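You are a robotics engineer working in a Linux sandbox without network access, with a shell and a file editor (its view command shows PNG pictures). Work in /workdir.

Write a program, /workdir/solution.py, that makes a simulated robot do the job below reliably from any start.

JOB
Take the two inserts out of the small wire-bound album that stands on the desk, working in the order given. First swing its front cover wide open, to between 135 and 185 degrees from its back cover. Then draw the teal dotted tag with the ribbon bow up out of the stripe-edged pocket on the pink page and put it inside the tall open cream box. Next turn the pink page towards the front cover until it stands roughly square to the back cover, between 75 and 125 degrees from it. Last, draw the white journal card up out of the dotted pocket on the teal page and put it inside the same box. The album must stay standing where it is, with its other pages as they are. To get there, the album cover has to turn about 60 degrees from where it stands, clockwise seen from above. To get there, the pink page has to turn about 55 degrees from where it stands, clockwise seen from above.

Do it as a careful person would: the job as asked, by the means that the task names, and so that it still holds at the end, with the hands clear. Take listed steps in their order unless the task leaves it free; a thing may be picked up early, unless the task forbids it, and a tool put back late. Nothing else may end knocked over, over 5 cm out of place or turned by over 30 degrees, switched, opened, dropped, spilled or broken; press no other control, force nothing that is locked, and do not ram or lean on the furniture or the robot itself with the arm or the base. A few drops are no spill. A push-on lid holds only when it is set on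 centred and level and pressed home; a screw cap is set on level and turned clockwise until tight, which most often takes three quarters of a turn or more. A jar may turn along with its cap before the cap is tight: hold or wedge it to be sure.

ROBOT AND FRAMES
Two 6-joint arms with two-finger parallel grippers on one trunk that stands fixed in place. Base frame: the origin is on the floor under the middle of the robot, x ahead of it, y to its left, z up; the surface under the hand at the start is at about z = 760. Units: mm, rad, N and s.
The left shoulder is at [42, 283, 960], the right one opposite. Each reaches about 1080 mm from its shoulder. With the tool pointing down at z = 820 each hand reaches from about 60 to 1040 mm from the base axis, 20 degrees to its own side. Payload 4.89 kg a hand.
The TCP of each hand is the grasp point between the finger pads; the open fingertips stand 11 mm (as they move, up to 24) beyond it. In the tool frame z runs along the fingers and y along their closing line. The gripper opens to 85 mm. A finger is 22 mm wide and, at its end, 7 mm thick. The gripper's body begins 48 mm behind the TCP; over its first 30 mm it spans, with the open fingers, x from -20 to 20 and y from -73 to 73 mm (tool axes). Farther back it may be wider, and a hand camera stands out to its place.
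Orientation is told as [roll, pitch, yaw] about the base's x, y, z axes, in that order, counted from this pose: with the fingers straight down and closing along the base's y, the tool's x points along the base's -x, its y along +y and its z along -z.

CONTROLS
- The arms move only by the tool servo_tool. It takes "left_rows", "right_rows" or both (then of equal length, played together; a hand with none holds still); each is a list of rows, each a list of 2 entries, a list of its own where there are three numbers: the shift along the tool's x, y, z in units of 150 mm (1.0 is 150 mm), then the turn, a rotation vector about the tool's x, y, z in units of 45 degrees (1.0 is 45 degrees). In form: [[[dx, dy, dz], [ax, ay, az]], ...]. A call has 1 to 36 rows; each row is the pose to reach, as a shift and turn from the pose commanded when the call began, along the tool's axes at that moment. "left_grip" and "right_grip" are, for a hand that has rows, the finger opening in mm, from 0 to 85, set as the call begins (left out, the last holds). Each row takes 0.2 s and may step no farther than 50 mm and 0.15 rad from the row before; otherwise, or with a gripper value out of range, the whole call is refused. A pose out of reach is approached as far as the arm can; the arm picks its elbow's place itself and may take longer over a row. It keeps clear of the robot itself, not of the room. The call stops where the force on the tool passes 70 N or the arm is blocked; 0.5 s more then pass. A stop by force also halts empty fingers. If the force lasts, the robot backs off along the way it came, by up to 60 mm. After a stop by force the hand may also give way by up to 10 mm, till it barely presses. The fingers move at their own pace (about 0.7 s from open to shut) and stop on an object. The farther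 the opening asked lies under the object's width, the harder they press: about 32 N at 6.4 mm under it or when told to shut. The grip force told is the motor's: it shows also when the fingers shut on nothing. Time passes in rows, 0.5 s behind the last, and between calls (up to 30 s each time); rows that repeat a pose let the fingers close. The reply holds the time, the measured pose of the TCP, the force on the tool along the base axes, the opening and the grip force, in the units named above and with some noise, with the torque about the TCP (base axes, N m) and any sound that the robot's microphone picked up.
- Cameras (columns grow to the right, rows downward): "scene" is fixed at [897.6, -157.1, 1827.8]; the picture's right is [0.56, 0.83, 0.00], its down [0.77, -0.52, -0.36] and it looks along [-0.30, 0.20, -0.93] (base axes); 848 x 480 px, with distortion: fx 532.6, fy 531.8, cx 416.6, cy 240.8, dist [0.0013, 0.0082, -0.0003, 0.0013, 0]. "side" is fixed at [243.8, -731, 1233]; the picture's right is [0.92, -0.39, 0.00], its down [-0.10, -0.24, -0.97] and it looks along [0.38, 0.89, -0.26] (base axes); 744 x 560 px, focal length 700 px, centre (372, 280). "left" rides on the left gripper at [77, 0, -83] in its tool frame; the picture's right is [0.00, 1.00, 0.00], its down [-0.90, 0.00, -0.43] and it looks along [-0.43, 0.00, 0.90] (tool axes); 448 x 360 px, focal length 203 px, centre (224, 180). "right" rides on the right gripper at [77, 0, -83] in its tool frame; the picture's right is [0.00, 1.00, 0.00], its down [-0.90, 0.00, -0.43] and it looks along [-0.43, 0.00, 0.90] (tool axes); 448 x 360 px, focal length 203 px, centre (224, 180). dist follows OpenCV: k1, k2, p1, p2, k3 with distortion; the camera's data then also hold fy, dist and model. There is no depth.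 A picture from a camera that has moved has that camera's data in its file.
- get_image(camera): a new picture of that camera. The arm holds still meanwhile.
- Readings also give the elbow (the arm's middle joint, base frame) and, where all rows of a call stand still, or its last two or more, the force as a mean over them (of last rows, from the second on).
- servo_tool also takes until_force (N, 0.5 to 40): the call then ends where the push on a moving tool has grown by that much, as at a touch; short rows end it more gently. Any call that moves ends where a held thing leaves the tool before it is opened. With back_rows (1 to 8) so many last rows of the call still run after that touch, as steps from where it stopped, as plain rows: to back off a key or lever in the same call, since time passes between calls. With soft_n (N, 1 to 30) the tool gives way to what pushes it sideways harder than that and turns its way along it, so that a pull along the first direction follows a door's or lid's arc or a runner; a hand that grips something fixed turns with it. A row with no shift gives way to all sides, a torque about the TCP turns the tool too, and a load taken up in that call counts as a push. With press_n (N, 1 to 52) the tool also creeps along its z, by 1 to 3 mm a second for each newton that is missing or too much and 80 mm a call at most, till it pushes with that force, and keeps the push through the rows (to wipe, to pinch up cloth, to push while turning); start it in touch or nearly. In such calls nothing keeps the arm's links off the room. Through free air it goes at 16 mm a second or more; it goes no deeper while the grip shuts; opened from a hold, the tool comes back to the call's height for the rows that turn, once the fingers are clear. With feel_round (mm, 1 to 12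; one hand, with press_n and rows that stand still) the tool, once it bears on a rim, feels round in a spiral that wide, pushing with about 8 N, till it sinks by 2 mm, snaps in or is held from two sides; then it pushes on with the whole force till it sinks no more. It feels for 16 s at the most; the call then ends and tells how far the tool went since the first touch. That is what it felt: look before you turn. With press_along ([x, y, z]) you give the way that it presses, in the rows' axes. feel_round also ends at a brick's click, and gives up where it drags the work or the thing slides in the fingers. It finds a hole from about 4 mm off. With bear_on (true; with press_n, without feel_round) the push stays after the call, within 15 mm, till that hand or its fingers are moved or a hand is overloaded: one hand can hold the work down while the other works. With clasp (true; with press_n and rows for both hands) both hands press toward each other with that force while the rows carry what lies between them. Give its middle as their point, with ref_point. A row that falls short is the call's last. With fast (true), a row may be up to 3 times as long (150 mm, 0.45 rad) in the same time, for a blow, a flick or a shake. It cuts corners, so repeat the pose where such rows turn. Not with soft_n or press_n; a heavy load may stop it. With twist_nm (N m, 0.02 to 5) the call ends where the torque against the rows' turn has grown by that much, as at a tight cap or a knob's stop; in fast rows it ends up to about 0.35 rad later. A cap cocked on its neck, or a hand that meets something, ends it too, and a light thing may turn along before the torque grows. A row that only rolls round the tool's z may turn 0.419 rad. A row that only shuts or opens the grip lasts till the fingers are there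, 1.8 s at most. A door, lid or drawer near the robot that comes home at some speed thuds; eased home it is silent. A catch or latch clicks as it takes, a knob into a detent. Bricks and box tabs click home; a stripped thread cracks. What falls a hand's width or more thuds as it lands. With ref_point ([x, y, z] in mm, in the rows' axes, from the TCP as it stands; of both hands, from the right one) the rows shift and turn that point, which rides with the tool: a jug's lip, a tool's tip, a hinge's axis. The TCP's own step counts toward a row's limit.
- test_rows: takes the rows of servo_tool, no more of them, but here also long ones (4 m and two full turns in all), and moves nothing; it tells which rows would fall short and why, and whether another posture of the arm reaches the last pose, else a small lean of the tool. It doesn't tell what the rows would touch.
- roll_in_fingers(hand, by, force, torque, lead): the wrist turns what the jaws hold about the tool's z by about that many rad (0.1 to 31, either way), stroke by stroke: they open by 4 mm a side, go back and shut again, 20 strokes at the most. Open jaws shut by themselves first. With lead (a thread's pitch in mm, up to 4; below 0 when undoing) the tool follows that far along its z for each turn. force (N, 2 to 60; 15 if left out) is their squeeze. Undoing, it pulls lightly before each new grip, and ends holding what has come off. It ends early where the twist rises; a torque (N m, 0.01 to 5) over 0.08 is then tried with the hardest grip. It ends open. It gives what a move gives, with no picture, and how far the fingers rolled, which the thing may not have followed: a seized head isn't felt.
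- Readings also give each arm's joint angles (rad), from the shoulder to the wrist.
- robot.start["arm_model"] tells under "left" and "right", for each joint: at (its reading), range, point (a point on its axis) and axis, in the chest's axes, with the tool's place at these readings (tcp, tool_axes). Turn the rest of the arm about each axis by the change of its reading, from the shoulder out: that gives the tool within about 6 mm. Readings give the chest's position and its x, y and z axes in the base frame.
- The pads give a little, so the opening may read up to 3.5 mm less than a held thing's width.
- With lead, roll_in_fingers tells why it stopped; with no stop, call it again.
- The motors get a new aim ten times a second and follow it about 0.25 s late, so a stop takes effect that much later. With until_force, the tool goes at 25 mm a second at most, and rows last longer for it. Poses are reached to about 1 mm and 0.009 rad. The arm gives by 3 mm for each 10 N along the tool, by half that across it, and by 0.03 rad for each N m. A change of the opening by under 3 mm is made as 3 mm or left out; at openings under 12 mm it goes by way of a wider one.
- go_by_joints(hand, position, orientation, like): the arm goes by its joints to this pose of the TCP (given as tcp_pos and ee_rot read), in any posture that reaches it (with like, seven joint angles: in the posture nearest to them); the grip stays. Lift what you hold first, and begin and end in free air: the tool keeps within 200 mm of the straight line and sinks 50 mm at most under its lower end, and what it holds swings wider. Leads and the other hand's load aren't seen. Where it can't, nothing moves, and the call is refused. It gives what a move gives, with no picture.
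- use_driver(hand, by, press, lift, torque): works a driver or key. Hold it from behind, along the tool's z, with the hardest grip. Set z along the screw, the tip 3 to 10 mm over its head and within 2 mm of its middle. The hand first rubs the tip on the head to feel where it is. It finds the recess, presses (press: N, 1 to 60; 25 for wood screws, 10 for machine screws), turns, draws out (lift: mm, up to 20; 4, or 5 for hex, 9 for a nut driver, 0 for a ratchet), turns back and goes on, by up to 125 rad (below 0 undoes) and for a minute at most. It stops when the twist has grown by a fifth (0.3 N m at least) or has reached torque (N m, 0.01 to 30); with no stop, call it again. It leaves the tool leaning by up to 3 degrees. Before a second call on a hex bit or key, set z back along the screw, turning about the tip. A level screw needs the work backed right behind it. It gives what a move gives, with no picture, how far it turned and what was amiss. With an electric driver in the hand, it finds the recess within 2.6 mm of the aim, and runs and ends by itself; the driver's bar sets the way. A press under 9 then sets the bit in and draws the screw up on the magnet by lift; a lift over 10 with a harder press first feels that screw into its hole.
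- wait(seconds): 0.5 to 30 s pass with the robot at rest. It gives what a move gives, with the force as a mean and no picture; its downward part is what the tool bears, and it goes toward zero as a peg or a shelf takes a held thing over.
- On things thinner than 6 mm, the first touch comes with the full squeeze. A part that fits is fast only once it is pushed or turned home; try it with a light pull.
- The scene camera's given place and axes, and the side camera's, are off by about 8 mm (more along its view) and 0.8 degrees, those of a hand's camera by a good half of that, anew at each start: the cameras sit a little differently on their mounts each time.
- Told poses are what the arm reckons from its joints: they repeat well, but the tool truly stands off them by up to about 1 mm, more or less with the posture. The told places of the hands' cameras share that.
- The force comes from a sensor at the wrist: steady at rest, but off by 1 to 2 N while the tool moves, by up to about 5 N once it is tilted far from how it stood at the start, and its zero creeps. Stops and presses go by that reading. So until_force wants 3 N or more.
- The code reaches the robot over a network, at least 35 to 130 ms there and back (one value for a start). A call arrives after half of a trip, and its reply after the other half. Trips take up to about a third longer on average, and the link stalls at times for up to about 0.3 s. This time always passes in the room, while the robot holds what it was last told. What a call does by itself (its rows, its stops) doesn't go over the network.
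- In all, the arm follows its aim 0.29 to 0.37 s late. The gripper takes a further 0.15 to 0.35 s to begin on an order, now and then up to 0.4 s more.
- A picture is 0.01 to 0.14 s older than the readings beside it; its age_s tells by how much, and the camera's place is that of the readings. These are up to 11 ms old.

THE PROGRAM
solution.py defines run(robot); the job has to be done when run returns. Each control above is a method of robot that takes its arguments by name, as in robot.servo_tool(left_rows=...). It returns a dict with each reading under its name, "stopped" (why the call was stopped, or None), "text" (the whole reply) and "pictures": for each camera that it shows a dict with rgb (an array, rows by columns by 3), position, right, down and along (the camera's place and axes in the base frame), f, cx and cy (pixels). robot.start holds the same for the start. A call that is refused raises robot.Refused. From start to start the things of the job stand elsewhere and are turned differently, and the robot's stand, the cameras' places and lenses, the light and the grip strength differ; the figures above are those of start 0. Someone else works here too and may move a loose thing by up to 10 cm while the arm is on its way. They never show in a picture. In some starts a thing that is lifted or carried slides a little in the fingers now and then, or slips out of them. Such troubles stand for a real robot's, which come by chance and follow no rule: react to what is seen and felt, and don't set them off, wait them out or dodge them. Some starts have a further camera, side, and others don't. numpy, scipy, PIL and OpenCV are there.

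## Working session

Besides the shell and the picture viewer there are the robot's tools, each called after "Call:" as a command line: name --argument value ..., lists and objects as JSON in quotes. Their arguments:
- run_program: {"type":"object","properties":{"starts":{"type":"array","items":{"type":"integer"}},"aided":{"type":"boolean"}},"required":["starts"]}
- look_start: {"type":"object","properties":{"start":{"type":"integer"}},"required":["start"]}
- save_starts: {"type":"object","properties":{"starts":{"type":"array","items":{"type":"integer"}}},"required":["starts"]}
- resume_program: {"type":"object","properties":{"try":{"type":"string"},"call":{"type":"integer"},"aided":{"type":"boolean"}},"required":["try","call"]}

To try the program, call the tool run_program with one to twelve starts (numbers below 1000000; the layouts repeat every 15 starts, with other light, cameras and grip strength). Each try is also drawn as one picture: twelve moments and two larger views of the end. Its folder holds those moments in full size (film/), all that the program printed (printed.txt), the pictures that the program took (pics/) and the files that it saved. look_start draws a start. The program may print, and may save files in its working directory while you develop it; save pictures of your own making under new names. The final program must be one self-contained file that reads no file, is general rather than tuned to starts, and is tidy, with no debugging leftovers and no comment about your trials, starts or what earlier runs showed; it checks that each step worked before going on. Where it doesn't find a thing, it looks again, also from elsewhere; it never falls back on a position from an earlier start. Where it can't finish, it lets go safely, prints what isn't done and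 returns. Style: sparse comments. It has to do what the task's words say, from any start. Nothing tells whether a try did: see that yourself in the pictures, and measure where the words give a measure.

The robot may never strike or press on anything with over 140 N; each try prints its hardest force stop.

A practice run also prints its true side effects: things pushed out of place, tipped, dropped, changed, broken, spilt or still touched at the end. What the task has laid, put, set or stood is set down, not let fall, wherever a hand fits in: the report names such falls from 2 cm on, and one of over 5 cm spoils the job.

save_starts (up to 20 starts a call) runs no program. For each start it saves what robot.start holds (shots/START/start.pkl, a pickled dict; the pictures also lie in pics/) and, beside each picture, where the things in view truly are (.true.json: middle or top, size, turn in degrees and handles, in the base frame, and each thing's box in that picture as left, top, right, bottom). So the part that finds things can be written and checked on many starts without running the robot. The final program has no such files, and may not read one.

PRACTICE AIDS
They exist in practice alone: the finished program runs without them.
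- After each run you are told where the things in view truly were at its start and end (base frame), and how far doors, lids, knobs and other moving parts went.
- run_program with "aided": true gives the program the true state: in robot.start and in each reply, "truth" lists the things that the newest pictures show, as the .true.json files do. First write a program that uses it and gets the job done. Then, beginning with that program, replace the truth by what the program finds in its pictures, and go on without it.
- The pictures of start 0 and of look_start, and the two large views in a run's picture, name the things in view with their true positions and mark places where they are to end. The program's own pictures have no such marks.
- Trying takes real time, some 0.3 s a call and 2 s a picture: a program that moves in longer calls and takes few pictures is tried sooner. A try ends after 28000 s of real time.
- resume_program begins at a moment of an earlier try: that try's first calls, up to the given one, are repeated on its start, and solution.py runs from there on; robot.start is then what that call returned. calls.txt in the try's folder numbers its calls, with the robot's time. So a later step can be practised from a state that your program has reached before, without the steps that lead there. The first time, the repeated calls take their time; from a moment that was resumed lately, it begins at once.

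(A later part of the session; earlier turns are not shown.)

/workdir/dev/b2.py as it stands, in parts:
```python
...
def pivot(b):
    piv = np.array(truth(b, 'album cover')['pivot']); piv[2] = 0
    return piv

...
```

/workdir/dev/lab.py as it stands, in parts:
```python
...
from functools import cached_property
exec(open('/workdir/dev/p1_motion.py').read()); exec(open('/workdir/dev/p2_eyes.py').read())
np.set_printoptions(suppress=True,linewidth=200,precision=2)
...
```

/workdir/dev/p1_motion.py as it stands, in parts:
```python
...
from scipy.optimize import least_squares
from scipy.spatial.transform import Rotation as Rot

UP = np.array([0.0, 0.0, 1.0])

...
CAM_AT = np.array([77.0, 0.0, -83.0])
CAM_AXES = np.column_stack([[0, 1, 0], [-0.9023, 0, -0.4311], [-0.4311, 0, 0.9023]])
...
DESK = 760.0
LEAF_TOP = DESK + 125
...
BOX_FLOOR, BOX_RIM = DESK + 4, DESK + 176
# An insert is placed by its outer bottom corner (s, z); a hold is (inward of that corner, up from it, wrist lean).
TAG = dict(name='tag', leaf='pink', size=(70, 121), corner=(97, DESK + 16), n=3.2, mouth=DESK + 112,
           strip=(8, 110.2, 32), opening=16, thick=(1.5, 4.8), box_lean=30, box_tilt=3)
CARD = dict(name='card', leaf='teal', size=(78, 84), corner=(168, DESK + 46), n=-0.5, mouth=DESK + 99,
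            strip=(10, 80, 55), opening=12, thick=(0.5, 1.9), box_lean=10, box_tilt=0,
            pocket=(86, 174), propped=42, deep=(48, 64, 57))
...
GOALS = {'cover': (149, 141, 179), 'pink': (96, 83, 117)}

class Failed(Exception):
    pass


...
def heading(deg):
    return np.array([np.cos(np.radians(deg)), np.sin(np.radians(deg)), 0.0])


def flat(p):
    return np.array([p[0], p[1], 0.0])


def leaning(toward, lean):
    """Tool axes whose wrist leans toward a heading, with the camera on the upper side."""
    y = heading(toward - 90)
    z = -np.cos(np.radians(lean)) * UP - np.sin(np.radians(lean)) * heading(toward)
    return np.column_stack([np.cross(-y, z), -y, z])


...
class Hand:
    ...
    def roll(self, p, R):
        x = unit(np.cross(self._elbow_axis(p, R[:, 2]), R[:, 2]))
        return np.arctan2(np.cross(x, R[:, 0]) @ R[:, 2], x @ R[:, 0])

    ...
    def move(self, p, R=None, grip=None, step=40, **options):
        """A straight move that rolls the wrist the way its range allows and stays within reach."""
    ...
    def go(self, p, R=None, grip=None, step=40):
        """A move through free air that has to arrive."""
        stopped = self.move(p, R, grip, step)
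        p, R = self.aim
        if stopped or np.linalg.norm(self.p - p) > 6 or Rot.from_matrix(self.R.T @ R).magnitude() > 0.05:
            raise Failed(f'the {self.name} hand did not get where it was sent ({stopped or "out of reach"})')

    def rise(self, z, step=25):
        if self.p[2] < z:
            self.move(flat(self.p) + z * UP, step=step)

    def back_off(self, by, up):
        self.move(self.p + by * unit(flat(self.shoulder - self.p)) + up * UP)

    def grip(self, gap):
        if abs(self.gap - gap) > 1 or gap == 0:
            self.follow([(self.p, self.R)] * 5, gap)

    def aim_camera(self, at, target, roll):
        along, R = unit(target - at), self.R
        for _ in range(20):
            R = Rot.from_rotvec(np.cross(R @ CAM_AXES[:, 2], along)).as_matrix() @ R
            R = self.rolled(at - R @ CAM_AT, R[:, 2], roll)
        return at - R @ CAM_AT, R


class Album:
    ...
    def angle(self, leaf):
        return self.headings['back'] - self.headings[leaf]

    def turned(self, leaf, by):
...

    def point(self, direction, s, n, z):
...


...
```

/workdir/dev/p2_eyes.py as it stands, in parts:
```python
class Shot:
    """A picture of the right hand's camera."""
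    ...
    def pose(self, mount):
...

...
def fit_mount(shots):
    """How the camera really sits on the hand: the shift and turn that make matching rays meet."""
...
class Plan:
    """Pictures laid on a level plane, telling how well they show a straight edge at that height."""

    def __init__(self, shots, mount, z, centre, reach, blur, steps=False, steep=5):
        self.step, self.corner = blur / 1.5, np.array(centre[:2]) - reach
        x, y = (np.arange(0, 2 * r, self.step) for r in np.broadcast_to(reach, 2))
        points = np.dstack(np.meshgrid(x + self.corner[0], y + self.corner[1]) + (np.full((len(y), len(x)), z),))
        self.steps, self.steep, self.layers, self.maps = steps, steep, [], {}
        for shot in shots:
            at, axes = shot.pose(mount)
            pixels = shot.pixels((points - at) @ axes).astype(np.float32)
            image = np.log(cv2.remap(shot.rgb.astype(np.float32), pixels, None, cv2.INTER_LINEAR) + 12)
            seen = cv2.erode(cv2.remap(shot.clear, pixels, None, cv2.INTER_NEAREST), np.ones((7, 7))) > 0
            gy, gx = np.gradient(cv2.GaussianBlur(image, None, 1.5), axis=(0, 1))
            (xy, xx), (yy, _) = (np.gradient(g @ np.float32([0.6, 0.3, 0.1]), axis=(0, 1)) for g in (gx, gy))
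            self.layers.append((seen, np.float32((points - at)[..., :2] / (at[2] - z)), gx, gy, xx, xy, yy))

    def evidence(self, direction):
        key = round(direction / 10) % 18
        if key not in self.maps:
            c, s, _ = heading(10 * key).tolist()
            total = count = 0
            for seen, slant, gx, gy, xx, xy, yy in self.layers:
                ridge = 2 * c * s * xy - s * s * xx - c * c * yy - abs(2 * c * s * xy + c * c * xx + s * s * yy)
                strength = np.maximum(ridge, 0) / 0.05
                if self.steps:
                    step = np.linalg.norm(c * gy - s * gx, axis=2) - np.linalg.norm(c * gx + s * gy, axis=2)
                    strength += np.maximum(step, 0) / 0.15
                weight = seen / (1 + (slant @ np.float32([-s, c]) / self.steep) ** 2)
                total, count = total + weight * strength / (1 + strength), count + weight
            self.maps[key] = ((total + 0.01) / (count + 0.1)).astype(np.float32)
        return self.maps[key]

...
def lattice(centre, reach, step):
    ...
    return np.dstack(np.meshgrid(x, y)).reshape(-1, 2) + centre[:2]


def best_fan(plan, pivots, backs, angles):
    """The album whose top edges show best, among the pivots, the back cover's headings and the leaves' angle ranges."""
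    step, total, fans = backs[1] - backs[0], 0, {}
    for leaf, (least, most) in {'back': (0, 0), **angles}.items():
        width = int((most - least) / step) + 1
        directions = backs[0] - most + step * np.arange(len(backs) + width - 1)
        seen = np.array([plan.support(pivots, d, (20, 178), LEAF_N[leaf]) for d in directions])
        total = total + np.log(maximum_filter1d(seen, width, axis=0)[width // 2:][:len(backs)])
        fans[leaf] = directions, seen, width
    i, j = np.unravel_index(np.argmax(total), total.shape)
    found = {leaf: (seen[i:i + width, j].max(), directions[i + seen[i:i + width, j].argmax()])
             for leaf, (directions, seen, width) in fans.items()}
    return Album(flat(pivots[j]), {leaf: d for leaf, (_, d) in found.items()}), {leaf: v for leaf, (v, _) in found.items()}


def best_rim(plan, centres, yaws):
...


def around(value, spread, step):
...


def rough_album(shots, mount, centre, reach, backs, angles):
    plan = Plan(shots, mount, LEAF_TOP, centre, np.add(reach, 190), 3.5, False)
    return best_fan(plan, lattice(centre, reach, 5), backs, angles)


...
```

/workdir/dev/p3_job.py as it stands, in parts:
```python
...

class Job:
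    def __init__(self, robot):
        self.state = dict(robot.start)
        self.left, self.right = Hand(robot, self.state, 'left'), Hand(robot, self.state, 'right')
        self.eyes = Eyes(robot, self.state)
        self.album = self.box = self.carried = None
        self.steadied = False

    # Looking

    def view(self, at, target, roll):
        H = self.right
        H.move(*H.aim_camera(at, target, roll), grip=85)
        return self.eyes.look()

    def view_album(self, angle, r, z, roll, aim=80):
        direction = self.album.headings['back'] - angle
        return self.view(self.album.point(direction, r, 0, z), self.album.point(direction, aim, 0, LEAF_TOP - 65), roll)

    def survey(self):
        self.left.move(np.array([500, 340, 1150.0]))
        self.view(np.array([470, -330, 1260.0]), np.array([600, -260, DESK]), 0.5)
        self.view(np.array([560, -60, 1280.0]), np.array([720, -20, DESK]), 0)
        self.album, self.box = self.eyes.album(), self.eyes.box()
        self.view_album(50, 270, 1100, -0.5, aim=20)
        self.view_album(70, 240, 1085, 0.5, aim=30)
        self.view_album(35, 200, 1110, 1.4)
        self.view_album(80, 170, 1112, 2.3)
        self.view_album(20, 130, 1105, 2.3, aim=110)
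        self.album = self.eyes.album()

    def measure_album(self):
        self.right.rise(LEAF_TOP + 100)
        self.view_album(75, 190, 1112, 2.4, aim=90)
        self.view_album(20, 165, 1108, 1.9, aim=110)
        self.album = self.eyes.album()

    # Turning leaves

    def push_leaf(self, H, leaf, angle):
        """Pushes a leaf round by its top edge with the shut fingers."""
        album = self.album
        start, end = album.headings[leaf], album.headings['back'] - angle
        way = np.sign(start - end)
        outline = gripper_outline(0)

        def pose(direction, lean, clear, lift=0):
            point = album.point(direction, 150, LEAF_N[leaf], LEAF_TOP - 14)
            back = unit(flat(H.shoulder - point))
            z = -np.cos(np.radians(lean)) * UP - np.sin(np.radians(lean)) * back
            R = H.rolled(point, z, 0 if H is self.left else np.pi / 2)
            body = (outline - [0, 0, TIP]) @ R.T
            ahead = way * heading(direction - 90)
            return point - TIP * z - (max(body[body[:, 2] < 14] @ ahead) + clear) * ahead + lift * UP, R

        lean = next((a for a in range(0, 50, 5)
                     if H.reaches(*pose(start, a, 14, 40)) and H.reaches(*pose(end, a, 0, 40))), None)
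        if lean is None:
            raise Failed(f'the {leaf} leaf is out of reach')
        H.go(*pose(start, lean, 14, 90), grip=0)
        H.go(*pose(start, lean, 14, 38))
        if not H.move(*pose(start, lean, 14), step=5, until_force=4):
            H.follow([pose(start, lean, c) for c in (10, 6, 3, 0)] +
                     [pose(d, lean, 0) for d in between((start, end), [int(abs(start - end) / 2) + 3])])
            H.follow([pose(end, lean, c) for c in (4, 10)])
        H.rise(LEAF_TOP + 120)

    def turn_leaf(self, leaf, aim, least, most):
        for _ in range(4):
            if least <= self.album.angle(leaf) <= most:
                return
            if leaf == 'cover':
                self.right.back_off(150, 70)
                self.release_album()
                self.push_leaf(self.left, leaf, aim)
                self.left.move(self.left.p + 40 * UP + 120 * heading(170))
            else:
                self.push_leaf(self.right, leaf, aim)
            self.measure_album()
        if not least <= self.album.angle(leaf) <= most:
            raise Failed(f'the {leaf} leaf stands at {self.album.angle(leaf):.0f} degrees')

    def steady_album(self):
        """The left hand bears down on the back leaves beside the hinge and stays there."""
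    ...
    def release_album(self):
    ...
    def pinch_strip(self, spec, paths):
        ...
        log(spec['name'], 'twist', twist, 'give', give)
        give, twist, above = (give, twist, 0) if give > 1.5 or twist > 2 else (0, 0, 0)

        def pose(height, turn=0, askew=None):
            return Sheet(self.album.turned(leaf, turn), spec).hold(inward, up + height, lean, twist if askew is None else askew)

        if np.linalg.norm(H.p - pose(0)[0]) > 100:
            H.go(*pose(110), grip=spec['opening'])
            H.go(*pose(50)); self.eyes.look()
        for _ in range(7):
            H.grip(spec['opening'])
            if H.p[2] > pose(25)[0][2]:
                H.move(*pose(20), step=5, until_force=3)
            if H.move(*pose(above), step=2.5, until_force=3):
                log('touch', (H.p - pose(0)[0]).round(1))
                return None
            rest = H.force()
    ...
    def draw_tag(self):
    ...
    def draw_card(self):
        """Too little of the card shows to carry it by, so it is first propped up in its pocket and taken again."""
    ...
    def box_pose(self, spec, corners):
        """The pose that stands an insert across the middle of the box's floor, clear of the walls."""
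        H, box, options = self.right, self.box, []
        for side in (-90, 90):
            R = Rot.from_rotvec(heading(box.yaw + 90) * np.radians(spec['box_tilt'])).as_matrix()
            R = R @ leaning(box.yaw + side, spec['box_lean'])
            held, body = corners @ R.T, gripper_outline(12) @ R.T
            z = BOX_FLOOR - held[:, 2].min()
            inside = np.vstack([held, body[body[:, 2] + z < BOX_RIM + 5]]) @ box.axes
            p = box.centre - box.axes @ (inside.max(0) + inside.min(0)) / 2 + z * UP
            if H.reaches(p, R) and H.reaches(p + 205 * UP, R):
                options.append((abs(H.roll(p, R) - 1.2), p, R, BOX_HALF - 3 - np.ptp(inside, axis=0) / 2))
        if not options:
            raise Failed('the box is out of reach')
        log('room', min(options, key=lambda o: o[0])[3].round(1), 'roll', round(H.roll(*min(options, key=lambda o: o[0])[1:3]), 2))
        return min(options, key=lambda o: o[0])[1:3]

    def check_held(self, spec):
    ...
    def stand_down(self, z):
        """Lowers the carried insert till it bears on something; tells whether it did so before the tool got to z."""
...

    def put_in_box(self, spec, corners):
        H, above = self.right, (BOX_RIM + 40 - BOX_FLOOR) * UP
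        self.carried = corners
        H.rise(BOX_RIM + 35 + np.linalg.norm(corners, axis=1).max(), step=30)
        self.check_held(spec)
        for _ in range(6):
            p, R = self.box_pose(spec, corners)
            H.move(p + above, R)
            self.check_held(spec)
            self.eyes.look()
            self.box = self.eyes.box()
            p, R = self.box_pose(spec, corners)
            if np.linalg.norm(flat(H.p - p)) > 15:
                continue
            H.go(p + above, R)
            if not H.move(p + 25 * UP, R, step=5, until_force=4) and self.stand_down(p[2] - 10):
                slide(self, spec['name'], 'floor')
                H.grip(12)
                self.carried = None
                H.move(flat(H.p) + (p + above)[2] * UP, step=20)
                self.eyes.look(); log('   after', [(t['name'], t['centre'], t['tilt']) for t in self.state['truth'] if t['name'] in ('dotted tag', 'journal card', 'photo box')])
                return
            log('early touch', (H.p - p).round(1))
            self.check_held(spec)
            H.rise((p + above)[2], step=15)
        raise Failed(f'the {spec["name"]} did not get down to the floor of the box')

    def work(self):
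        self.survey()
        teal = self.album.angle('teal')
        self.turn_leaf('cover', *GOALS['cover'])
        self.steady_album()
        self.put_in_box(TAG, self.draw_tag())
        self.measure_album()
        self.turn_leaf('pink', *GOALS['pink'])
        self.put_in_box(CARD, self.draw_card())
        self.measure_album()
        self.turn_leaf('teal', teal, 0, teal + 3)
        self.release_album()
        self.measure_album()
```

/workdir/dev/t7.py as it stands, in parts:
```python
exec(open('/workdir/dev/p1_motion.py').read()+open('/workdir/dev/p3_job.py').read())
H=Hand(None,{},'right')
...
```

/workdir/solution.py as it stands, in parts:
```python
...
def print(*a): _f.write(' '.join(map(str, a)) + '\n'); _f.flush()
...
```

```bash
cd /workdir && cp dev/p2_eyes.py dev/p2_eyes_v1.py && cp dev/p3_job.py dev/p3_job_v2.py && python - <<'E'
s=open('dev/p2_eyes.py').read()
i=s.index('def rough_album')
s=s[:i]+'''def rough_album(shots, mount, centre, reach, backs, split):
    """The front cover is sought at more than the split angle, the pink page at less."""
    plan = Plan(shots, mount, LEAF_TOP, centre, np.add(reach, 190), 3.5)
    album, seen = best_fan(plan, lattice(centre, reach, 5), backs, {'cover': (split, 195), 'pink': (25, split), 'teal': (4, 18)})
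    log('rough', album.pivot[:2], {k: round(v, 1) for k, v in album.headings.items()}, np.round(seen, 2))
    return album if gmean(seen) > 0.22 else None


def find_album(shots, mount, last):
    split = (last.angle('cover') + last.angle('pink')) / 2
    album = rough_album(shots, mount, last.pivot, 110, around(last.headings['back'], 21, 1.5), split)
    if album is None:
        return None
    plan = Plan(shots, mount, LEAF_TOP, album.pivot, 200, 1.3, steep=0.3)
    angles = {leaf: album.angle(leaf) + np.array([-8, 8]) for leaf in ('cover', 'pink')}
    album, _ = best_fan(plan, lattice(album.pivot, 9, 1.5), around(album.headings['back'], 9, 0.4),
                        {**angles, 'teal': (5, 22), 'gold': (1.4, 4.2)})
    angles = {leaf: album.angle(leaf) + np.array([-0.9, 0.9]) for leaf in ('cover', 'pink', 'teal', 'gold')}
    album, seen = best_fan(plan, lattice(album.pivot, 1.6, 0.4), around(album.headings['back'], 0.9, 0.15), angles)
    log('fine', np.round(seen, 2))
    return album if min(seen) > 0.18 and gmean(seen) > 0.27 else None


def fit_box(shots, mount, box):
    plan = Plan(shots, mount, BOX_RIM, box.centre, 140, 1.5, steps=True)
    return best_rim(plan, lattice(box.centre, 8, 1), around(box.yaw, 4, 0.5))


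def find_box(shots, mount, centre, reach):
    plan = Plan(shots, mount, BOX_RIM, centre, np.add(reach, 130), 3.5, steps=True)
    box, seen = fit_box(shots, mount, best_rim(plan, lattice(centre, reach, 5), np.arange(0, 180, 3))[0])
    log('rim', box.centre[:2], box.yaw, round(seen, 2))
    return box if seen > 0.3 else None
'''
s=s.replace("return Album(flat(pivots[j]), {leaf: d for leaf, (_, d) in found.items()}), {leaf: v for leaf, (v, _) in found.items()}",
"return Album(flat(pivots[j]), {leaf: d for leaf, (_, d) in found.items()}), [v for v, _ in found.values()]")
s=s.replace("weight = seen / (1 + (slant @ np.float32([-s, c]) / self.steep) ** 2)",
"weight = seen / (1 + (slant @ np.float32([-s, c]) / self.steep) ** 2)")
s=s.replace("steps=False, steep=5","steps=False, steep=1")
open('dev/p2_eyes.py','w').write(s)

s=open('dev/p1_motion.py').read()
s=s.replace("from scipy.spatial.transform import Rotation as Rot\n","from scipy.spatial.transform import Rotation as Rot\nfrom scipy.stats import gmean\n")
s=s.replace('''

class Failed(''','''
# Views over the desk: camera's place, point looked at, wrist roll.
DESK_VIEWS = [((470, -330, 1260), (600, -260, DESK), 0.5), ((560, -60, 1280), (720, -20, DESK), 0),
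              ((690, -50, 1220), (860, 60, DESK), 0.3), ((660, 120, 1230), (860, 120, DESK), 0),
              ((680, -250, 1230), (820, -200, DESK), 0.5), ((520, -520, 1240), (620, -480, DESK), 1)]
# Views of the album: the camera's angle from the back cover, its distance from the hinge and height, wrist roll, s looked at.
SURVEY_VIEWS = [(50, 270, 1100, -0.5, 20), (70, 240, 1085, 0.5, 30), (35, 200, 1110, 1.4, 80),
                (80, 170, 1112, 2.3, 80), (15, 130, 1105, 2.3, 110)]
CHECK_VIEWS = [(75, 190, 1112, 2.4, 90), (14, 165, 1108, 1.9, 110), (45, 200, 1120, 2.1, 70), (60, 290, 1170, 1.5, 40)]
# Where the things are sought: middle and half extent.
ALBUM_REGION = (np.array([850, 80]), (220, 320))
BOX_REGION = (np.array([620, -180]), (260, 520))


class Failed(''')
open('dev/p1_motion.py','w').write(s)

s=open('dev/p3_job.py').read()
a=s.index("class Job:"); b=s.index("    # Turning leaves")
s=s[:a]+'''class Job:
    def __init__(self, robot):
        self.robot, self.state = robot, dict(robot.start)
        self.left, self.right = Hand(robot, self.state, 'left'), Hand(robot, self.state, 'right')
        self.mount = self.album = self.box = self.carried = None
        self.steadied = False

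    # Looking

    def look(self):
        self.state.update(self.robot.get_image(camera='right'))
        keep(self)
        return Shot(self.state['pictures']['right'], self.right.gap)

    def view(self, at, target, roll):
        H = self.right
        H.move(*H.aim_camera(np.array(at), np.array(target), roll), grip=85 if self.carried is None else None)
        return self.look()

    def view_album(self, angle, r, z, roll, aim):
        direction = self.album.headings['back'] - angle
        return self.view(self.album.point(direction, r, 0, z), self.album.point(direction, aim, 0, LEAF_TOP - 65), roll)

    def survey(self):
        self.left.move(np.array([500, 340, 1150.0]))
        wide = [self.look()] + [self.view(*view) for view in DESK_VIEWS[:2]]
        for view in DESK_VIEWS[2:]:
            wide.append(self.view(*view))
            self.album = rough_album(wide, fit_mount(wide), *ALBUM_REGION, around(270, 70, 2), split=72)
            compare(self)
            if self.album:
                near = [self.view_album(*view) for view in SURVEY_VIEWS]
                self.mount = fit_mount(wide + near)
                self.album = find_album(near, self.mount, self.album)
                compare(self)
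            if self.album:
                self.box = find_box(wide, self.mount, *BOX_REGION) or self.seek_box()
                compare(self, 'box')
                return
        raise Failed('the album was not found')

    def measure_album(self):
        self.right.rise(LEAF_TOP + 100)
        shots = [self.view_album(*CHECK_VIEWS[0])]
        for view in CHECK_VIEWS[1:]:
            shots.append(self.view_album(*view))
            album = find_album(shots, self.mount, self.album)
            if album:
                self.album = album
                compare(self)
                return
        raise Failed('the album was lost from sight')

    def seek_box(self):
        self.right.rise(BOX_RIM + 190)
        shots = [self.view(*DESK_VIEWS[0])]
        for view in DESK_VIEWS[1:]:
            shots.append(self.view(*view))
            box = find_box(shots, self.mount, *BOX_REGION)
            if box:
                return box
        raise Failed('the box was not found')

    def measure_box(self, p, R):
        """Looks from beside the given pose, so that the fingers hide none of the rim."""
        ray, to_rim = R @ CAM_AXES @ [0, -0.31, 1], self.box.centre + BOX_RIM * UP - p - R @ CAM_AT
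        self.right.move(p + to_rim - ray * to_rim[2] / ray[2], R)
        self.box = find_box([self.look()], self.mount, self.box.centre, 130) or self.seek_box()
        compare(self, 'box')

'''+s[b:]
s=s.replace('''                self.push_leaf(self.right, leaf, aim)
            self.measure_album()''','''                self.push_leaf(self.right, leaf, aim)
            self.album = self.album.turned(leaf, aim - self.album.angle(leaf))
            self.measure_album()''')
s=s.replace("H.go(*pose(50)); self.eyes.look()","H.go(*pose(50))")
s=s.replace("abs(H.roll(p, R) - 1.2)","abs(H.roll(p, R) - 1.0)")
a=s.index("    def put_in_box"); 
s=s[:a]+'''    def put_in_box(self, spec, corners):
        H, rim = self.right, (BOX_RIM - BOX_FLOOR) * UP
        self.carried = corners
        H.rise(BOX_RIM + 35 + np.linalg.norm(corners, axis=1).max(), step=30)
        for _ in range(6):
            self.check_held(spec)
            seen_at, (p, R) = self.box.centre, self.box_pose(spec, corners)
            self.measure_box(p + rim + 40 * UP, R)
            self.check_held(spec)
            if np.linalg.norm(self.box.centre - seen_at) > 25:
                continue
            p, R = self.box_pose(spec, corners)
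            H.go(p + rim + 40 * UP, R)
            if (not H.move(p + rim - 15 * UP, R, step=5, until_force=4) and self.box_stayed()
                    and not H.move(p + 25 * UP, R, step=5, until_force=4) and self.stand_down(p[2] - 10)):
                self.check_held(spec)
                H.grip(12)
                self.carried = None
                H.rise(p[2] + rim[2] + 40, step=20)
                after(self)
                return
            log('early touch', (H.p - p).round(1))
            H.rise(p[2] + rim[2] + 40, step=15)
        raise Failed(f'the {spec["name"]} did not get down to the floor of the box')

    def box_stayed(self):
        box, seen = fit_box([self.look()], self.mount, self.box)
        log('stayed', (box.centre - self.box.centre)[:2], round(seen, 2))
        return seen > 0.18

    # The whole job

    def open_cover(self):
        self.turn_leaf('cover')
        self.steady_album()

    def leave_album(self, teal):
        self.measure_album()
        self.turn_leaf('teal', (teal, 0, teal + 3))
        self.release_album()
        self.measure_album()
        for leaf in GOALS:
            self.turn_leaf(leaf)

    def let_go(self):
        """Stands a carried insert on the desk before the album, frees the fingers and draws both hands back."""
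        H = self.right
        if self.carried is not None:
            R = leaning(self.album.headings['teal'], 20)
            p = self.album.point(self.album.headings['back'] - 60, 260, 0, DESK - (self.carried @ R.T)[:, 2].min())
            H.rise(BOX_RIM + 170)
            H.move(flat(p) + H.p[2] * UP, R)
            H.move(p - 10 * UP, R, step=4, until_force=3)
        H.grip(max(H.gap, 16))
        H.rise(BOX_RIM + 150, step=15)
        self.release_album()
        H.back_off(120, 0)

    def work(self):
        steps = {'opening the front cover': self.open_cover,
                 'putting the tag in the box': lambda: self.put_in_box(TAG, self.draw_tag()),
                 'turning the pink page': lambda: (self.measure_album(), self.turn_leaf('pink')),
                 'putting the journal card in the box': lambda: self.put_in_box(CARD, self.draw_card()),
                 'checking the leaves at the end': lambda: self.leave_album(teal)}
        try:
            self.survey()
            teal = self.album.angle('teal')
            for name in list(steps):
                steps[name]()
                del steps[name]
        except (Failed, self.robot.Refused) as trouble:
            print(f'Stopped because {trouble}. Not done: {"; ".join(steps)}.')
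        self.let_go()


def run(robot):
    Job(robot).work()
'''
s=s.replace("def turn_leaf(self, leaf, aim, least, most):\n","def turn_leaf(self, leaf, goal=None):\n        aim, least, most = goal or GOALS[leaf]\n")
open('dev/p3_job.py','w').write(s)
E
cat > dev/dbg.py <<'E'

import pickle, inspect, builtins
SHOTS, KNOWN = [], {}
_f = open('log.txt', 'w')
def log(*a): _f.write(' '.join(map(str, a)) + '\n'); _f.flush()
def note(job):
    for t in job.state.get('truth', []): KNOWN[t['name']] = t
def slide(job, name, tag):
    t = [t for t in job.state.get('truth', []) if name in t['name'] and 'size' in t and ('journal' in t['name'] or 'dotted tag' in t['name'])]
    H = job.right
    log('   slide', name, tag, 't', job.state['t'], *((((np.array(t[0]['centre']) - H.p) @ H.R).round(0), 'foot', t[0]['foot_top_z'][0], 'tilt', t[0]['tilt']) if t else ()), 'z', H.p[2], 'gap', H.gap, (job.state['stopped'] or '').replace('(right hand)', '')[11:50])
def keep(job):
    note(job)
    st = [f.function for f in inspect.stack()[2:6] if f.function not in ('view', 'view_album', '<listcomp>')]
    SHOTS.append(dict(cam='right', tag=st[0] + str(len(SHOTS)), pic=job.state['pictures']['right'], known=dict(KNOWN), state={k: v for k, v in job.state.items() if k != 'pictures'}))
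def compare(job, what='album'):
    note(job); k = KNOWN
    if what == 'box':
        t = k.get('photo box')
        if t: log('   boxerr', (job.box.centre[:2] - t['centre'][:2]).round(1), round((job.box.yaw - t['yaw'] + 90) % 180 - 90, 1), 'at', t['centre'])
    elif job.album:
        A = job.album
        log('   album t', job.state['t'], A.pivot[:2].round(1), round(A.headings['back'], 1), {l: round(A.angle(l), 1) for l in A.headings})
        if 'album cover' in k and 'pink page' in k:
            a = dict(cover=k['album cover']['now'], pink=k['pink page']['now'], teal=k.get('teal page', dict(now=6.8))['now'], back=0)
            T = Album(flat(k['album cover']['pivot']), {n: 280.2 - v for n, v in a.items()})
            e = [(A.point(A.headings[l], s, 0, 0) - T.point(T.headings[l], s, 0, 0)) @ heading(T.headings[l] - 90) for l, s in (('pink', 85), ('teal', 158))]
            log('   alberr', (A.pivot - T.pivot)[:2].round(1), np.array([A.headings[l] - T.headings[l] for l in a]).round(1), 'lat', np.round(e, 1))
def after(job):
    job.look(); log('   after', [(t['name'], t['centre'], t['tilt']) for t in job.state.get('truth', []) if t['name'] in ('dotted tag', 'journal card', 'photo box')])
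_run = run
def run(robot):
    for t in robot.start.get('truth', []): KNOWN[t['name']] = t
    try: _run(robot)
    finally: pickle.dump(SHOTS, open('shots.pkl', 'wb'))
E
cat > dev/build.sh <<'E'
cd /workdir && cat dev/p1_motion.py dev/p2_eyes.py dev/p3_job.py dev/dbg.py > solution.py && python -m py_compile solution.py && echo built
E
sh dev/build.sh; sed -i "s#^exec(open('/workdir/dev/p1_motion.py').read()); #log=lambda *a: None\nexec(open('/workdir/dev/p1_motion.py').read()); #" dev/lab.py; head -4 dev/lab.py
```

```text
built
import sys,pickle,time,glob,os
from functools import cached_property
log=lambda *a: None
exec(open('/workdir/dev/p1_motion.py').read()); exec(open('/workdir/dev/p2_eyes.py').read())
```

Call:
run_program --starts '[15,16,18]' --aided true

```text
start 15: the program ran to its end; ended at 265 s after 143 calls; force stops 0; side effects: none; picture: runs/027_start15/film.png
truly, at the start (base frame, mm): album cover middle [826.0, 135.0, 822.0], turned to 100.0 degrees (shut 0.0, open 194.0); dotted tag middle [890.0, 81.0, 840.0], turned -125.0 degrees; photo box middle [521.0, -136.0, 848.0], turned 136.0 degrees; pink page middle [875.0, 56.0, 820.0], turned to 45.0 degrees (shut 0.0, open 186.0); journal card middle [937.0, 1.0, 848.0], turned -86.0 degrees
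truly, at the end (base frame, mm): album cover middle [862.0, 208.0, 822.0], turned to 147.3 degrees (shut 0.0, open 194.0); dotted tag middle [480.0, -121.0, 766.0], turned 54.0 degrees; photo box middle [521.0, -136.0, 848.0], turned 136.0 degrees; pink page middle [837.0, 123.0, 820.0], turned to 95.7 degrees (shut 0.0, open 186.0); journal card middle [490.0, -102.0, 766.0], turned 46.0 degrees; scrapbook layout middle [1055.0, -85.0, 913.0], turned -90.0 degrees; teal page middle [936.0, 32.0, 823.0], turned to 7.0 degrees (shut 0.0, open 182.0); gold dotted page middle [946.0, 34.0, 826.0], turned to 2.9 degrees (shut 0.0, open 178.0); scrapbook album middle [945.0, 38.0, 822.0], turned -90.0 degrees; metal table lamp middle [950.0, 434.0, 1081.0], turned -90.0 degrees; lid middle [996.0, -340.0, 856.0], turned -112.0 degrees; lamp shade middle [950.0, 434.0, 1289.0], turned to 0.0 degrees (shut 0.0, open 360.0); glue stick middle [1160.0, -60.0, 1231.0], turned -90.0 degrees; glue stick cap middle [1160.0, -60.0, 1271.0], turned -90.0 degrees; pencil middle [1150.0, 80.0, 1194.0], turned -84.0 degrees; white paint bottle middle [996.0, -340.0, 810.0], turned -112.0 degrees
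truly, parts that move: album cover turns from 0 (shut) to 194 (open) degrees: 100 at the start, 100 to 148 on the way, 147.3 at the end; pink page turns from 0 (shut) to 186 (open) degrees: 45 at the start, 43.5 to 95.7 on the way, 95.7 at the end; teal page turns from 0 (shut) to 182 (open) degrees: 6.8 at the start, 6.7 to 7.2 on the way, 7 at the end; gold dotted page turns from 0 (shut) to 178 (open) degrees: 3.2 at the start, 2.9 to 3.5 on the way, 2.9 at the end; clips drawer slides from 0 (shut) to 240 (open) mm: -0 at the start, -0 to -0 on the way, -0 at the end; gold drawer slides from 0 (shut) to 240 (open) mm: 0 at the start, 0 to 0 on the way, 0 at the end; twine drawer slides from 0 (shut) to 240 (open) mm: 0 at the start, 0 to 0 on the way, 0 at the end; brads drawer slides from 0 (shut) to 240 (open) mm: -0 at the start, -0 to -0 on the way, -0 at the end

start 16: the program ran to its end; ended at 229 s after 122 calls; force stops 0; side effects: none; picture: runs/027_start16/film.png
truly, at the start (base frame, mm): album cover middle [826.0, 135.0, 822.0], turned to 100.0 degrees (shut 0.0, open 194.0); dotted tag middle [890.0, 81.0, 840.0], turned -125.0 degrees; photo box middle [504.0, -192.0, 848.0], turned 113.0 degrees; pink page middle [875.0, 56.0, 820.0], turned to 45.0 degrees (shut 0.0, open 186.0); journal card middle [937.0, 1.0, 848.0], turned -86.0 degrees
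truly, at the end (base frame, mm): album cover middle [863.0, 209.0, 822.0], turned to 148.5 degrees (shut 0.0, open 194.0); dotted tag middle [479.0, -161.0, 766.0], turned 31.0 degrees; photo box middle [504.0, -192.0, 848.0], turned 113.0 degrees; pink page middle [836.0, 122.0, 820.0], turned to 95.2 degrees (shut 0.0, open 186.0); journal card middle [482.0, -150.0, 766.0], turned 23.0 degrees; scrapbook layout middle [1055.0, -85.0, 913.0], turned -90.0 degrees; teal page middle [935.0, 32.0, 823.0], turned to 7.4 degrees (shut 0.0, open 182.0); gold dotted page middle [945.0, 34.0, 826.0], turned to 3.1 degrees (shut 0.0, open 178.0); scrapbook album middle [944.0, 39.0, 822.0], turned -90.0 degrees; metal table lamp middle [950.0, 434.0, 1081.0], turned -90.0 degrees; lamp shade middle [950.0, 434.0, 1289.0], turned to 0.0 degrees (shut 0.0, open 360.0); lid middle [996.0, -340.0, 856.0], turned -112.0 degrees; glue stick middle [1160.0, -60.0, 1231.0], turned -90.0 degrees; glue stick cap middle [1160.0, -60.0, 1271.0], turned -90.0 degrees; pencil middle [1150.0, 80.0, 1194.0], turned -84.0 degrees; lamp button middle [926.0, 393.0, 789.0], slid to -0.0 (shut 0.0, open 4.0)
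truly, parts that move: album cover turns from 0 (shut) to 194 (open) degrees: 100 at the start, 100 to 148.6 on the way, 148.5 at the end; pink page turns from 0 (shut) to 186 (open) degrees: 45 at the start, 45 to 95.2 on the way, 95.2 at the end; teal page turns from 0 (shut) to 182 (open) degrees: 6.8 at the start, 6.7 to 7.4 on the way, 7.4 at the end; gold dotted page turns from 0 (shut) to 178 (open) degrees: 3.2 at the start, 3.1 to 3.2 on the way, 3.1 at the end; clips drawer slides from 0 (shut) to 240 (open) mm: -0 at the start, -0 to -0 on the way, -0 at the end; gold drawer slides from 0 (shut) to 240 (open) mm: 0 at the start, 0 to 0 on the way, 0 at the end; twine drawer slides from 0 (shut) to 240 (open) mm: 0 at the start, 0 to 0 on the way, 0 at the end; brads drawer slides from 0 (shut) to 240 (open) mm: -0 at the start, -0 to -0 on the way, -0 at the end

start 18: the program ran to its end; ended at 229 s after 122 calls; force stops 0; side effects: none; picture: runs/027_start18/film.png
truly, at the start (base frame, mm): album cover middle [776.0, 135.0, 822.0], turned to 100.0 degrees (shut 0.0, open 194.0); dotted tag middle [840.0, 81.0, 840.0], turned -125.0 degrees; photo box middle [626.0, -67.0, 848.0], turned 155.0 degrees; pink page middle [825.0, 56.0, 820.0], turned to 45.0 degrees (shut 0.0, open 186.0); journal card middle [887.0, 1.0, 848.0], turned -86.0 degrees
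truly, at the end (base frame, mm): album cover middle [812.0, 209.0, 822.0], turned to 147.7 degrees (shut 0.0, open 194.0); dotted tag middle [668.0, -71.0, 766.0], turned -109.0 degrees; photo box middle [626.0, -67.0, 848.0], turned 155.0 degrees; pink page middle [786.0, 122.0, 820.0], turned to 94.8 degrees (shut 0.0, open 186.0); journal card middle [669.0, -87.0, 766.0], turned -115.0 degrees; scrapbook layout middle [1005.0, -85.0, 913.0], turned -90.0 degrees; teal page middle [887.0, 32.0, 823.0], turned to 6.7 degrees (shut 0.0, open 182.0); gold dotted page middle [896.0, 34.0, 826.0], turned to 2.7 degrees (shut 0.0, open 178.0); scrapbook album middle [895.0, 38.0, 822.0], turned -90.0 degrees; metal table lamp middle [900.0, 434.0, 1081.0], turned -90.0 degrees; lid middle [946.0, -340.0, 856.0], turned -112.0 degrees; lamp shade middle [900.0, 434.0, 1289.0], turned to 0.0 degrees (shut 0.0, open 360.0); glue stick middle [1110.0, -60.0, 1231.0], turned -90.0 degrees; pencil middle [1100.0, 80.0, 1194.0], turned -84.0 degrees; white paint bottle middle [946.0, -340.0, 810.0], turned -112.0 degrees; lamp button middle [876.0, 393.0, 789.0], slid to -0.0 (shut 0.0, open 4.0)
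truly, parts that move: album cover turns from 0 (shut) to 194 (open) degrees: 100 at the start, 100 to 148.1 on the way, 147.7 at the end; pink page turns from 0 (shut) to 186 (open) degrees: 45 at the start, 45 to 94.8 on the way, 94.8 at the end; lamp shade turns from 0 (shut) to 360 (open) degrees: 0 at the start, 0 to 0 on the way, 0 at the end; teal page turns from 0 (shut) to 182 (open) degrees: 6.8 at the start, 6.4 to 6.8 on the way, 6.7 at the end; gold dotted page turns from 0 (shut) to 178 (open) degrees: 3.2 at the start, 2.7 to 3.2 on the way, 2.7 at the end; gold drawer slides from 0 (shut) to 240 (open) mm: 0 at the start, 0 to 0 on the way, 0 at the end; buttons drawer slides from 0 (shut) to 240 (open) mm: 0 at the start, 0 to 0 on the way, 0 at the end; clips drawer slides from 0 (shut) to 240 (open) mm: -0 at the start, -0 to -0 on the way, -0 at the end
```

```bash
cd /workdir && cut -c1-170 runs/027_start15/log.txt; for r in 16 18; do echo == $r; grep -E "alberr|boxerr|stayed|null|shut|touch|hold|rim|^rough" runs/027_start$r/log.txt | sed 's/{.*}//' | cut -c1-100; done
```

```text
rough [925. 125.] {'back': np.float64(282.0), 'cover': np.float64(179.0), 'pink': np.float64(236.0), 'teal': np.float64(274.0)} [0.4  0.46 0.26 0.34]
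   album t 9.6 [925. 125.] 282.0 {'back': np.float64(0.0), 'cover': np.float64(103.0), 'pink': np.float64(46.0), 'teal': np.float64(8.0)}
   alberr [-3. -5.] [-1.2  0.8  0.6  1.8] lat [-1.6  1.6]
rough [925. 130.] {'back': np.float64(282.0), 'cover': np.float64(181.5), 'pink': np.float64(236.0), 'teal': np.float64(273.0)} [0.46 0.5  0.38 0.44]
fine [0.57 0.48 0.43 0.48 0.48]
   album t 22.5 [927.6 128.5] 280.3 {'back': np.float64(0.0), 'cover': np.float64(100.1), 'pink': np.float64(45.1), 'teal': np.float64(6.8), 'gold': np.float64(3.2)}
   alberr [-0.4 -1.5] [0.  0.1 0.1 0.1] lat [-0.7  0.1]
rim [ 521. -138.] 136.0 0.59
   boxerr [ 0. -2.] 0.0 at [521.0, -136.0, 848.0]
rough [927.6 123.5] {'back': np.float64(280.3), 'cover': np.float64(131.8), 'pink': np.float64(234.3), 'teal': np.float64(272.8)} [0.37 0.53 0.34 0.57]
fine [0.57 0.41 0.42 0.48 0.49]
   album t 48.6 [927.2 127.2] 280.4 {'back': np.float64(0.0), 'cover': np.float64(148.1), 'pink': np.float64(45.4), 'teal': np.float64(6.8), 'gold': np.float64(3.0)}
   alberr [ 0.2 -2.8] [ 0.2 -0.2  0.2  0.2] lat [-1.5 -0.7]
hold [0.3 0.3 0.3]
rough [927.2 117.2] {'back': np.float64(281.9), 'cover': np.float64(130.4), 'pink': np.float64(233.2), 'teal': np.float64(272.9)} [0.36 0.41 0.34 0.57]
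fine [0.52 0.33 0.37 0.4  0.47]
   album t 64.8 [927.6 126.2] 280.5 {'back': np.float64(0.0), 'cover': np.float64(148.4), 'pink': np.float64(45.8), 'teal': np.float64(7.0), 'gold': np.float64(3.0)}
   alberr [ 0.6 -3.8] [-0.1 -0.5  0.1  0.3] lat [-1.9 -0.6]
tag twist 0 give 0.0
shut 0 3.3 [-1.  -0.1 -0.1]
null 2.33
null 0.7
null 0.58
   slide tag pinched t 83.2 [-9. -0. 79.] foot 776.0 tilt 1 z 911.8 gap 3.3 
   slide tag lifted t 84.5 [-9. -1. 79.] foot 781.0 tilt 1 z 917.2 gap 3.3 row 3 : the force on the tool changed b
tag twist 0 give 0.0
shut 0 3.3 [-0.3  1.  -0.2]
null 0.73
null 0.89
null 0.59
   slide tag pinched t 98.0 [-10.  -0.  79.] foot 776.0 tilt 1 z 911.9 gap 3.3 
   slide tag lifted t 99.9 [-29.   4. 104.] foot 776.0 tilt 0 z 943.7 gap 0.0 row 7 : the held thing left the tool; t
tag twist 0 give 0.0
shut 0 3.3 [0.4 0.  0. ]
null 1.31
null 0.95
null 0.23
   slide tag pinched t 115.5 [-10.  -1.  77.] foot 777.0 tilt 1 z 913.1 gap 3.3 
   slide tag lifted t 120.7 [-11.  -1.  77.] foot 886.0 tilt 1 z 1022.2 gap 3.3 
   slide tag check t 122.2 [-11.  -1.  78.] foot 986.0 tilt 2 z 1121.9 gap 3.3 
room [44.6 11.3] roll -0.33
rim [ 521. -137.] 135.5 0.5
   boxerr [ 0. -1.] -0.5 at [521.0, -136.0, 848.0]
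   slide tag check t 128.2 [-11.  -2.  78.] foot 977.0 tilt 5 z 1115.0 gap 3.3 
room [44.6 11.3] roll -0.32
stayed [0. 0.] 0.35
floor 9.1 [ 0.4 -0.2 -0.3]
floor 8.8 [0.8 0.5 1.7]
   slide tag check t 148.5 [-12.  -2.  78.] foot 764.0 tilt 6 z 901.8 gap 3.3 
   after [('dotted tag', [480.0, -121.0, 766.0], 90), ('photo box', [521.0, -136.0, 848.0], 0), ('journal card', [937.0, 1.0, 848.0], 0)]
rough [929.49406099 123.39811025] {'back': np.float64(280.5), 'cover': np.float64(132.0), 'pink': np.float64(229.9), 'teal': np.float64(271.5)} [0.37 0.46 0.39 0.52]
fine [0.51 0.35 0.46 0.37 0.46]
   album t 161.7 [927.6 129.4] 280.5 {'back': np.float64(0.0), 'cover': np.float64(147.2), 'pink': np.float64(48.5), 'teal': np.float64(7.0), 'gold': np.float64(3.0)}
   alberr [-0.4 -0.6] [0.6 0.4 0.2 0.3] lat [-0.7 -0.2]
rough [922.59406099 129.39811025] {'back': np.float64(283.5), 'cover': np.float64(132.0), 'pink': np.float64(185.9), 'teal': np.float64(274.5)} [0.32 0.48 0.48 0.53]
fine [0.52 0.35 0.45 0.39 0.47]
   album t 182.1 [927.5 127.9] 280.6 {'back': np.float64(0.0), 'cover': np.float64(147.6), 'pink': np.float64(96.3), 'teal': np.float64(6.9), 'gold': np.float64(3.0)}
   alberr [-0.5 -2.1] [ 0.3 -0.2  0.3  0.4] lat [-1.8 -0.2]
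card twist 0 give 0.0
shut 0 1.2 [-0.   0.1  0.8]
null 0.09
   slide card pinched t 195.8 [-25.   1.  71.] foot 806.0 tilt 0 z 909.3 gap 1.2 
   slide card propped t 201.0 [-22.  -0.  73.] foot 833.0 tilt 21 z 928.8 gap 1.2 
   slide card deep t 208.9 [-23.   0.  45.] foot 816.0 tilt 40 z 917.3 gap 1.2 
null -0.21
   slide card lifted t 213.3 [-32.  -1.  50.] foot 866.0 tilt 53 z 970.1 gap 1.2 
   slide card check t 214.9 [-32.  -0.  50.] foot 971.0 tilt 53 z 1075.6 gap 1.2 
room [36.6 19.2] roll -0.47
rim [ 521. -137.] 135.5 0.61
   boxerr [ 0. -1.] -0.5 at [521.0, -136.0, 848.0]
   slide card check t 219.9 [-33.   1.  50.] foot 969.0 tilt 6 z 1068.5 gap 1.2 
room [36.6 19.2] roll -0.47
stayed [0. 0.] 0.35
floor 19.1 [0.4 0.4 0.2]
floor 19.0 [0.6 0.7 2.5]
   slide card check t 238.6 [-33.  -0.  49.] foot 765.0 tilt 6 z 865.2 gap 1.2 
   after [('dotted tag', [480.0, -121.0, 766.0], 90), ('photo box', [521.0, -136.0, 848.0], 0), ('journal card', [490.0, -102.0, 766.0], 90)]
rough [922.49406099 127.89811025] {'back': np.float64(283.6), 'cover': np.float64(132.1), 'pink': np.float64(185.7), 'teal': np.float64(274.6)} [0.3  0.49 0.54 0.5 ]
fine [0.5  0.36 0.47 0.46 0.47]
   album t 251.2 [927.  129.4] 280.7 {'back': np.float64(0.0), 'cover': np.float64(147.3), 'pink': np.float64(95.7), 'teal': np.float64(6.8), 'gold': np.float64(2.9)}
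   alberr [-1.  -0.6] [0.6 0.6 0.7 0.5] lat [-1.4 -1. ]
rough [926.99406099 129.39811025] {'back': np.float64(280.7), 'cover': np.float64(133.7), 'pink': np.float64(186.3), 'teal': np.float64(273.2)} [0.39 0.51 0.55 0.5 ]
fine [0.57 0.42 0.51 0.55 0.51]
   album t 261.2 [927.  129.4] 280.5 {'back': np.float64(0.0), 'cover': np.float64(146.9), 'pink': np.float64(95.4), 'teal': np.float64(6.7), 'gold': np.float64(2.8)}
   alberr [-0.  -0.6] [0.8 0.6 0.7 0.3] lat [-1.5 -1.9]
== 16
rough [925. 125.]  [0.36 0.4  0.28 0.46]
   alberr [-3. -5.] [-1.2 -9.2  0.6 -0.2] lat [13.2  1.6]
rough [930. 125.]  [0.39 0.46 0.35 0.49]
   alberr [ 0.5 -0.5] [-0.1  0.  -0.3 -0. ] lat [-0.8  0.2]
rim [ 505. -192.] 113.0 0.69
   boxerr [1. 0.] 0.0 at [504.0, -192.0, 848.0]
rough [928.5 124.5]  [0.37 0.55 0.33 0.57]
   alberr [ 0.8 -1.4] [ 0.2 -0.2 -0.1  0.2] lat [-1.2 -0.6]
hold [0.1 0.  0.4]
rough [927.8 118.6]  [0.3  0.45 0.37 0.55]
   alberr [ 1.2 -2.8] [-0.1 -0.8 -0.5  0.1] lat [-1.3  0.4]
shut 0 3.2 [-0.4 -0.1  0. ]
null 1.37
null 0.85
null 0.88
rim [ 505. -192.] 112.5 0.62
   boxerr [1. 0.] -0.5 at [504.0, -192.0, 848.0]
stayed [0. 0.] 0.36
rough [926.46153199 123.44634268]  [0.34 0.51 0.39 0.61]
   alberr [ 0.6 -1. ] [ 0.3  0.2 -0.2  0.3] lat [-1.3  0. ]
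rough [927.56153199 124.04634268]  [0.32 0.51 0.53 0.57]
   alberr [ 0.2 -0.7] [0.4 0.2 0.  0.4] lat [-1.  -0.3]
shut 0 1.3 [-0.2  0.2  0.3]
null 0.2
null -0.12
rim [ 504. -192.] 112.5 0.62
   boxerr [0. 0.] -0.5 at [504.0, -192.0, 848.0]
stayed [1. 0.] 0.36
rough [927.06191539 129.34016261]  [0.33 0.47 0.54 0.58]
   alberr [ 0.5 -0.3] [0.3 0.2 0.4 0.3] lat [-0.6 -1.6]
rough [927.46191539 124.74016261]  [0.35 0.48 0.53 0.58]
   alberr [0.1 0.4] [0.4 0.6 0.5 0.4] lat [-0.4 -1.6]
== 18
rough [880. 135.]  [0.42 0.42 0.51 0.47]
   alberr [2. 5.] [ 2.8  0.8  0.6 -0.2] lat [ 0.  -3.9]
rough [880. 130.]  [0.41 0.56 0.43 0.5 ]
   alberr [ 0.1 -1.5] [-0.1  0.1  0.1  0.1] lat [-1.2 -0.4]
rim [627. -69.] 154.5 0.66
   boxerr [ 1. -2.] -0.5 at [626.0, -67.0, 848.0]
rough [878.1 128.5]  [0.41 0.52 0.42 0.6 ]
   alberr [ 0.3 -1.1] [0.2 0.3 0.3 0.2] lat [-1.4 -1.2]
hold [-0.2 -0.2 -1.5]
rough [877.3 123.9]  [0.36 0.43 0.33 0.55]
   alberr [ 1.4 -3.1] [-0.3 -0.5 -0.1  0.1] lat [-2.3 -0.9]
shut 0 3.2 [-0.   0.8  0.8]
null 2.7
null 1.69
null 0.85
rim [627. -68.] 154.5 0.64
   boxerr [ 1. -1.] -0.5 at [626.0, -67.0, 848.0]
stayed [-1. -1.] 0.36
rough [875.84524755 128.70552053]  [0.36 0.46 0.49 0.53]
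   alberr [ 0.7 -0.9] [0.1 0.1 0.  0.3] lat [-1.4 -0.8]
rough [877.74524755 129.10552053]  [0.35 0.45 0.47 0.55]
   alberr [ 0.7 -1.3] [0.3 0.2 0.1 0.2] lat [-1.6 -0.9]
shut 0 1.2 [0.2 0.4 0.3]
null -0.19
null -0.1
rim [626. -69.] 154.5 0.63
   boxerr [ 0. -2.] -0.5 at [626.0, -67.0, 848.0]
stayed [0. 0.] 0.35
rough [877.74524755 123.70552053]  [0.35 0.46 0.45 0.51]
   alberr [ 0.3 -1. ] [0.3 0.4 0.4 0.3] lat [-1.6 -1.4]
rough [877.34524755 129.00552053]  [0.4  0.53 0.57 0.55]
   alberr [-0.1 -0.6] [0.4 0.6 0.6 0.3] lat [-1.5 -1.6]
```

```bash
cd /workdir && python - <<'E'
s=open('dev/p1_motion.py').read()
s=s.replace("CHECK_VIEWS = [(75, 190, 1112, 2.4, 90), (14, 165, 1108, 1.9, 110), (45, 200, 1120, 2.1, 70), (60, 290, 1170, 1.5, 40)]",
"CHECK_VIEWS = [(82, 190, 1112, 2.4, 90), (47, 185, 1110, 2.2, 90), (14, 165, 1108, 1.9, 110),\n               (35, 260, 1150, 1.7, 60), (65, 290, 1170, 1.9, 40)]")
s=s.replace("corner=(97, DESK + 16), n=3.2,","corner=(97, DESK + 16), n=4.2,")
open('dev/p1_motion.py','w').write(s)
s=open('dev/p3_job.py').read()
s=s.replace("""        shots = [self.view_album(*CHECK_VIEWS[0])]
        for view in CHECK_VIEWS[1:]:""","""        shots = [self.view_album(*view) for view in CHECK_VIEWS[:2]]
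        for view in CHECK_VIEWS[2:]:""")
open('dev/p3_job.py','w').write(s)
s=open('dev/p2_eyes.py').read()
s=s.replace("log('rough', album.pivot[:2], {k: round(v, 1) for k, v in album.headings.items()}, np.round(seen, 2))","log('rough', album.pivot[:2].round(), np.round(seen, 2))")
open('dev/p2_eyes.py','w').write(s)
s=open('dev/dbg.py').read()
s=s.replace("{l: round(A.angle(l), 1) for l in A.headings}","np.round([A.angle(l) for l in A.headings][1:], 1)")
s=s.replace("'gap', H.gap, (job","'gap', H.gap, job.state['right_contact_force'], (job")
open('dev/dbg.py','w').write(s)
E
sh dev/build.sh
cat > dev/sum.sh <<'E'
for r in /workdir/runs/$1_start*; do echo "== $(basename $r) $(cat $r/printed.txt | head -c 300)"; grep -E "${2:-alberr|boxerr|stayed|null|shut|touch|hold|twist|lifted|propped|deep|floor}" $r/log.txt | sed -E 's/ +/ /g; s/^ //; s/alberr/A/; s/boxerr/B/; s/ at \[.*//; s/slide //' | cut -c1-130 | tr '\n' '|'; echo; done
E
```

```text
built
```

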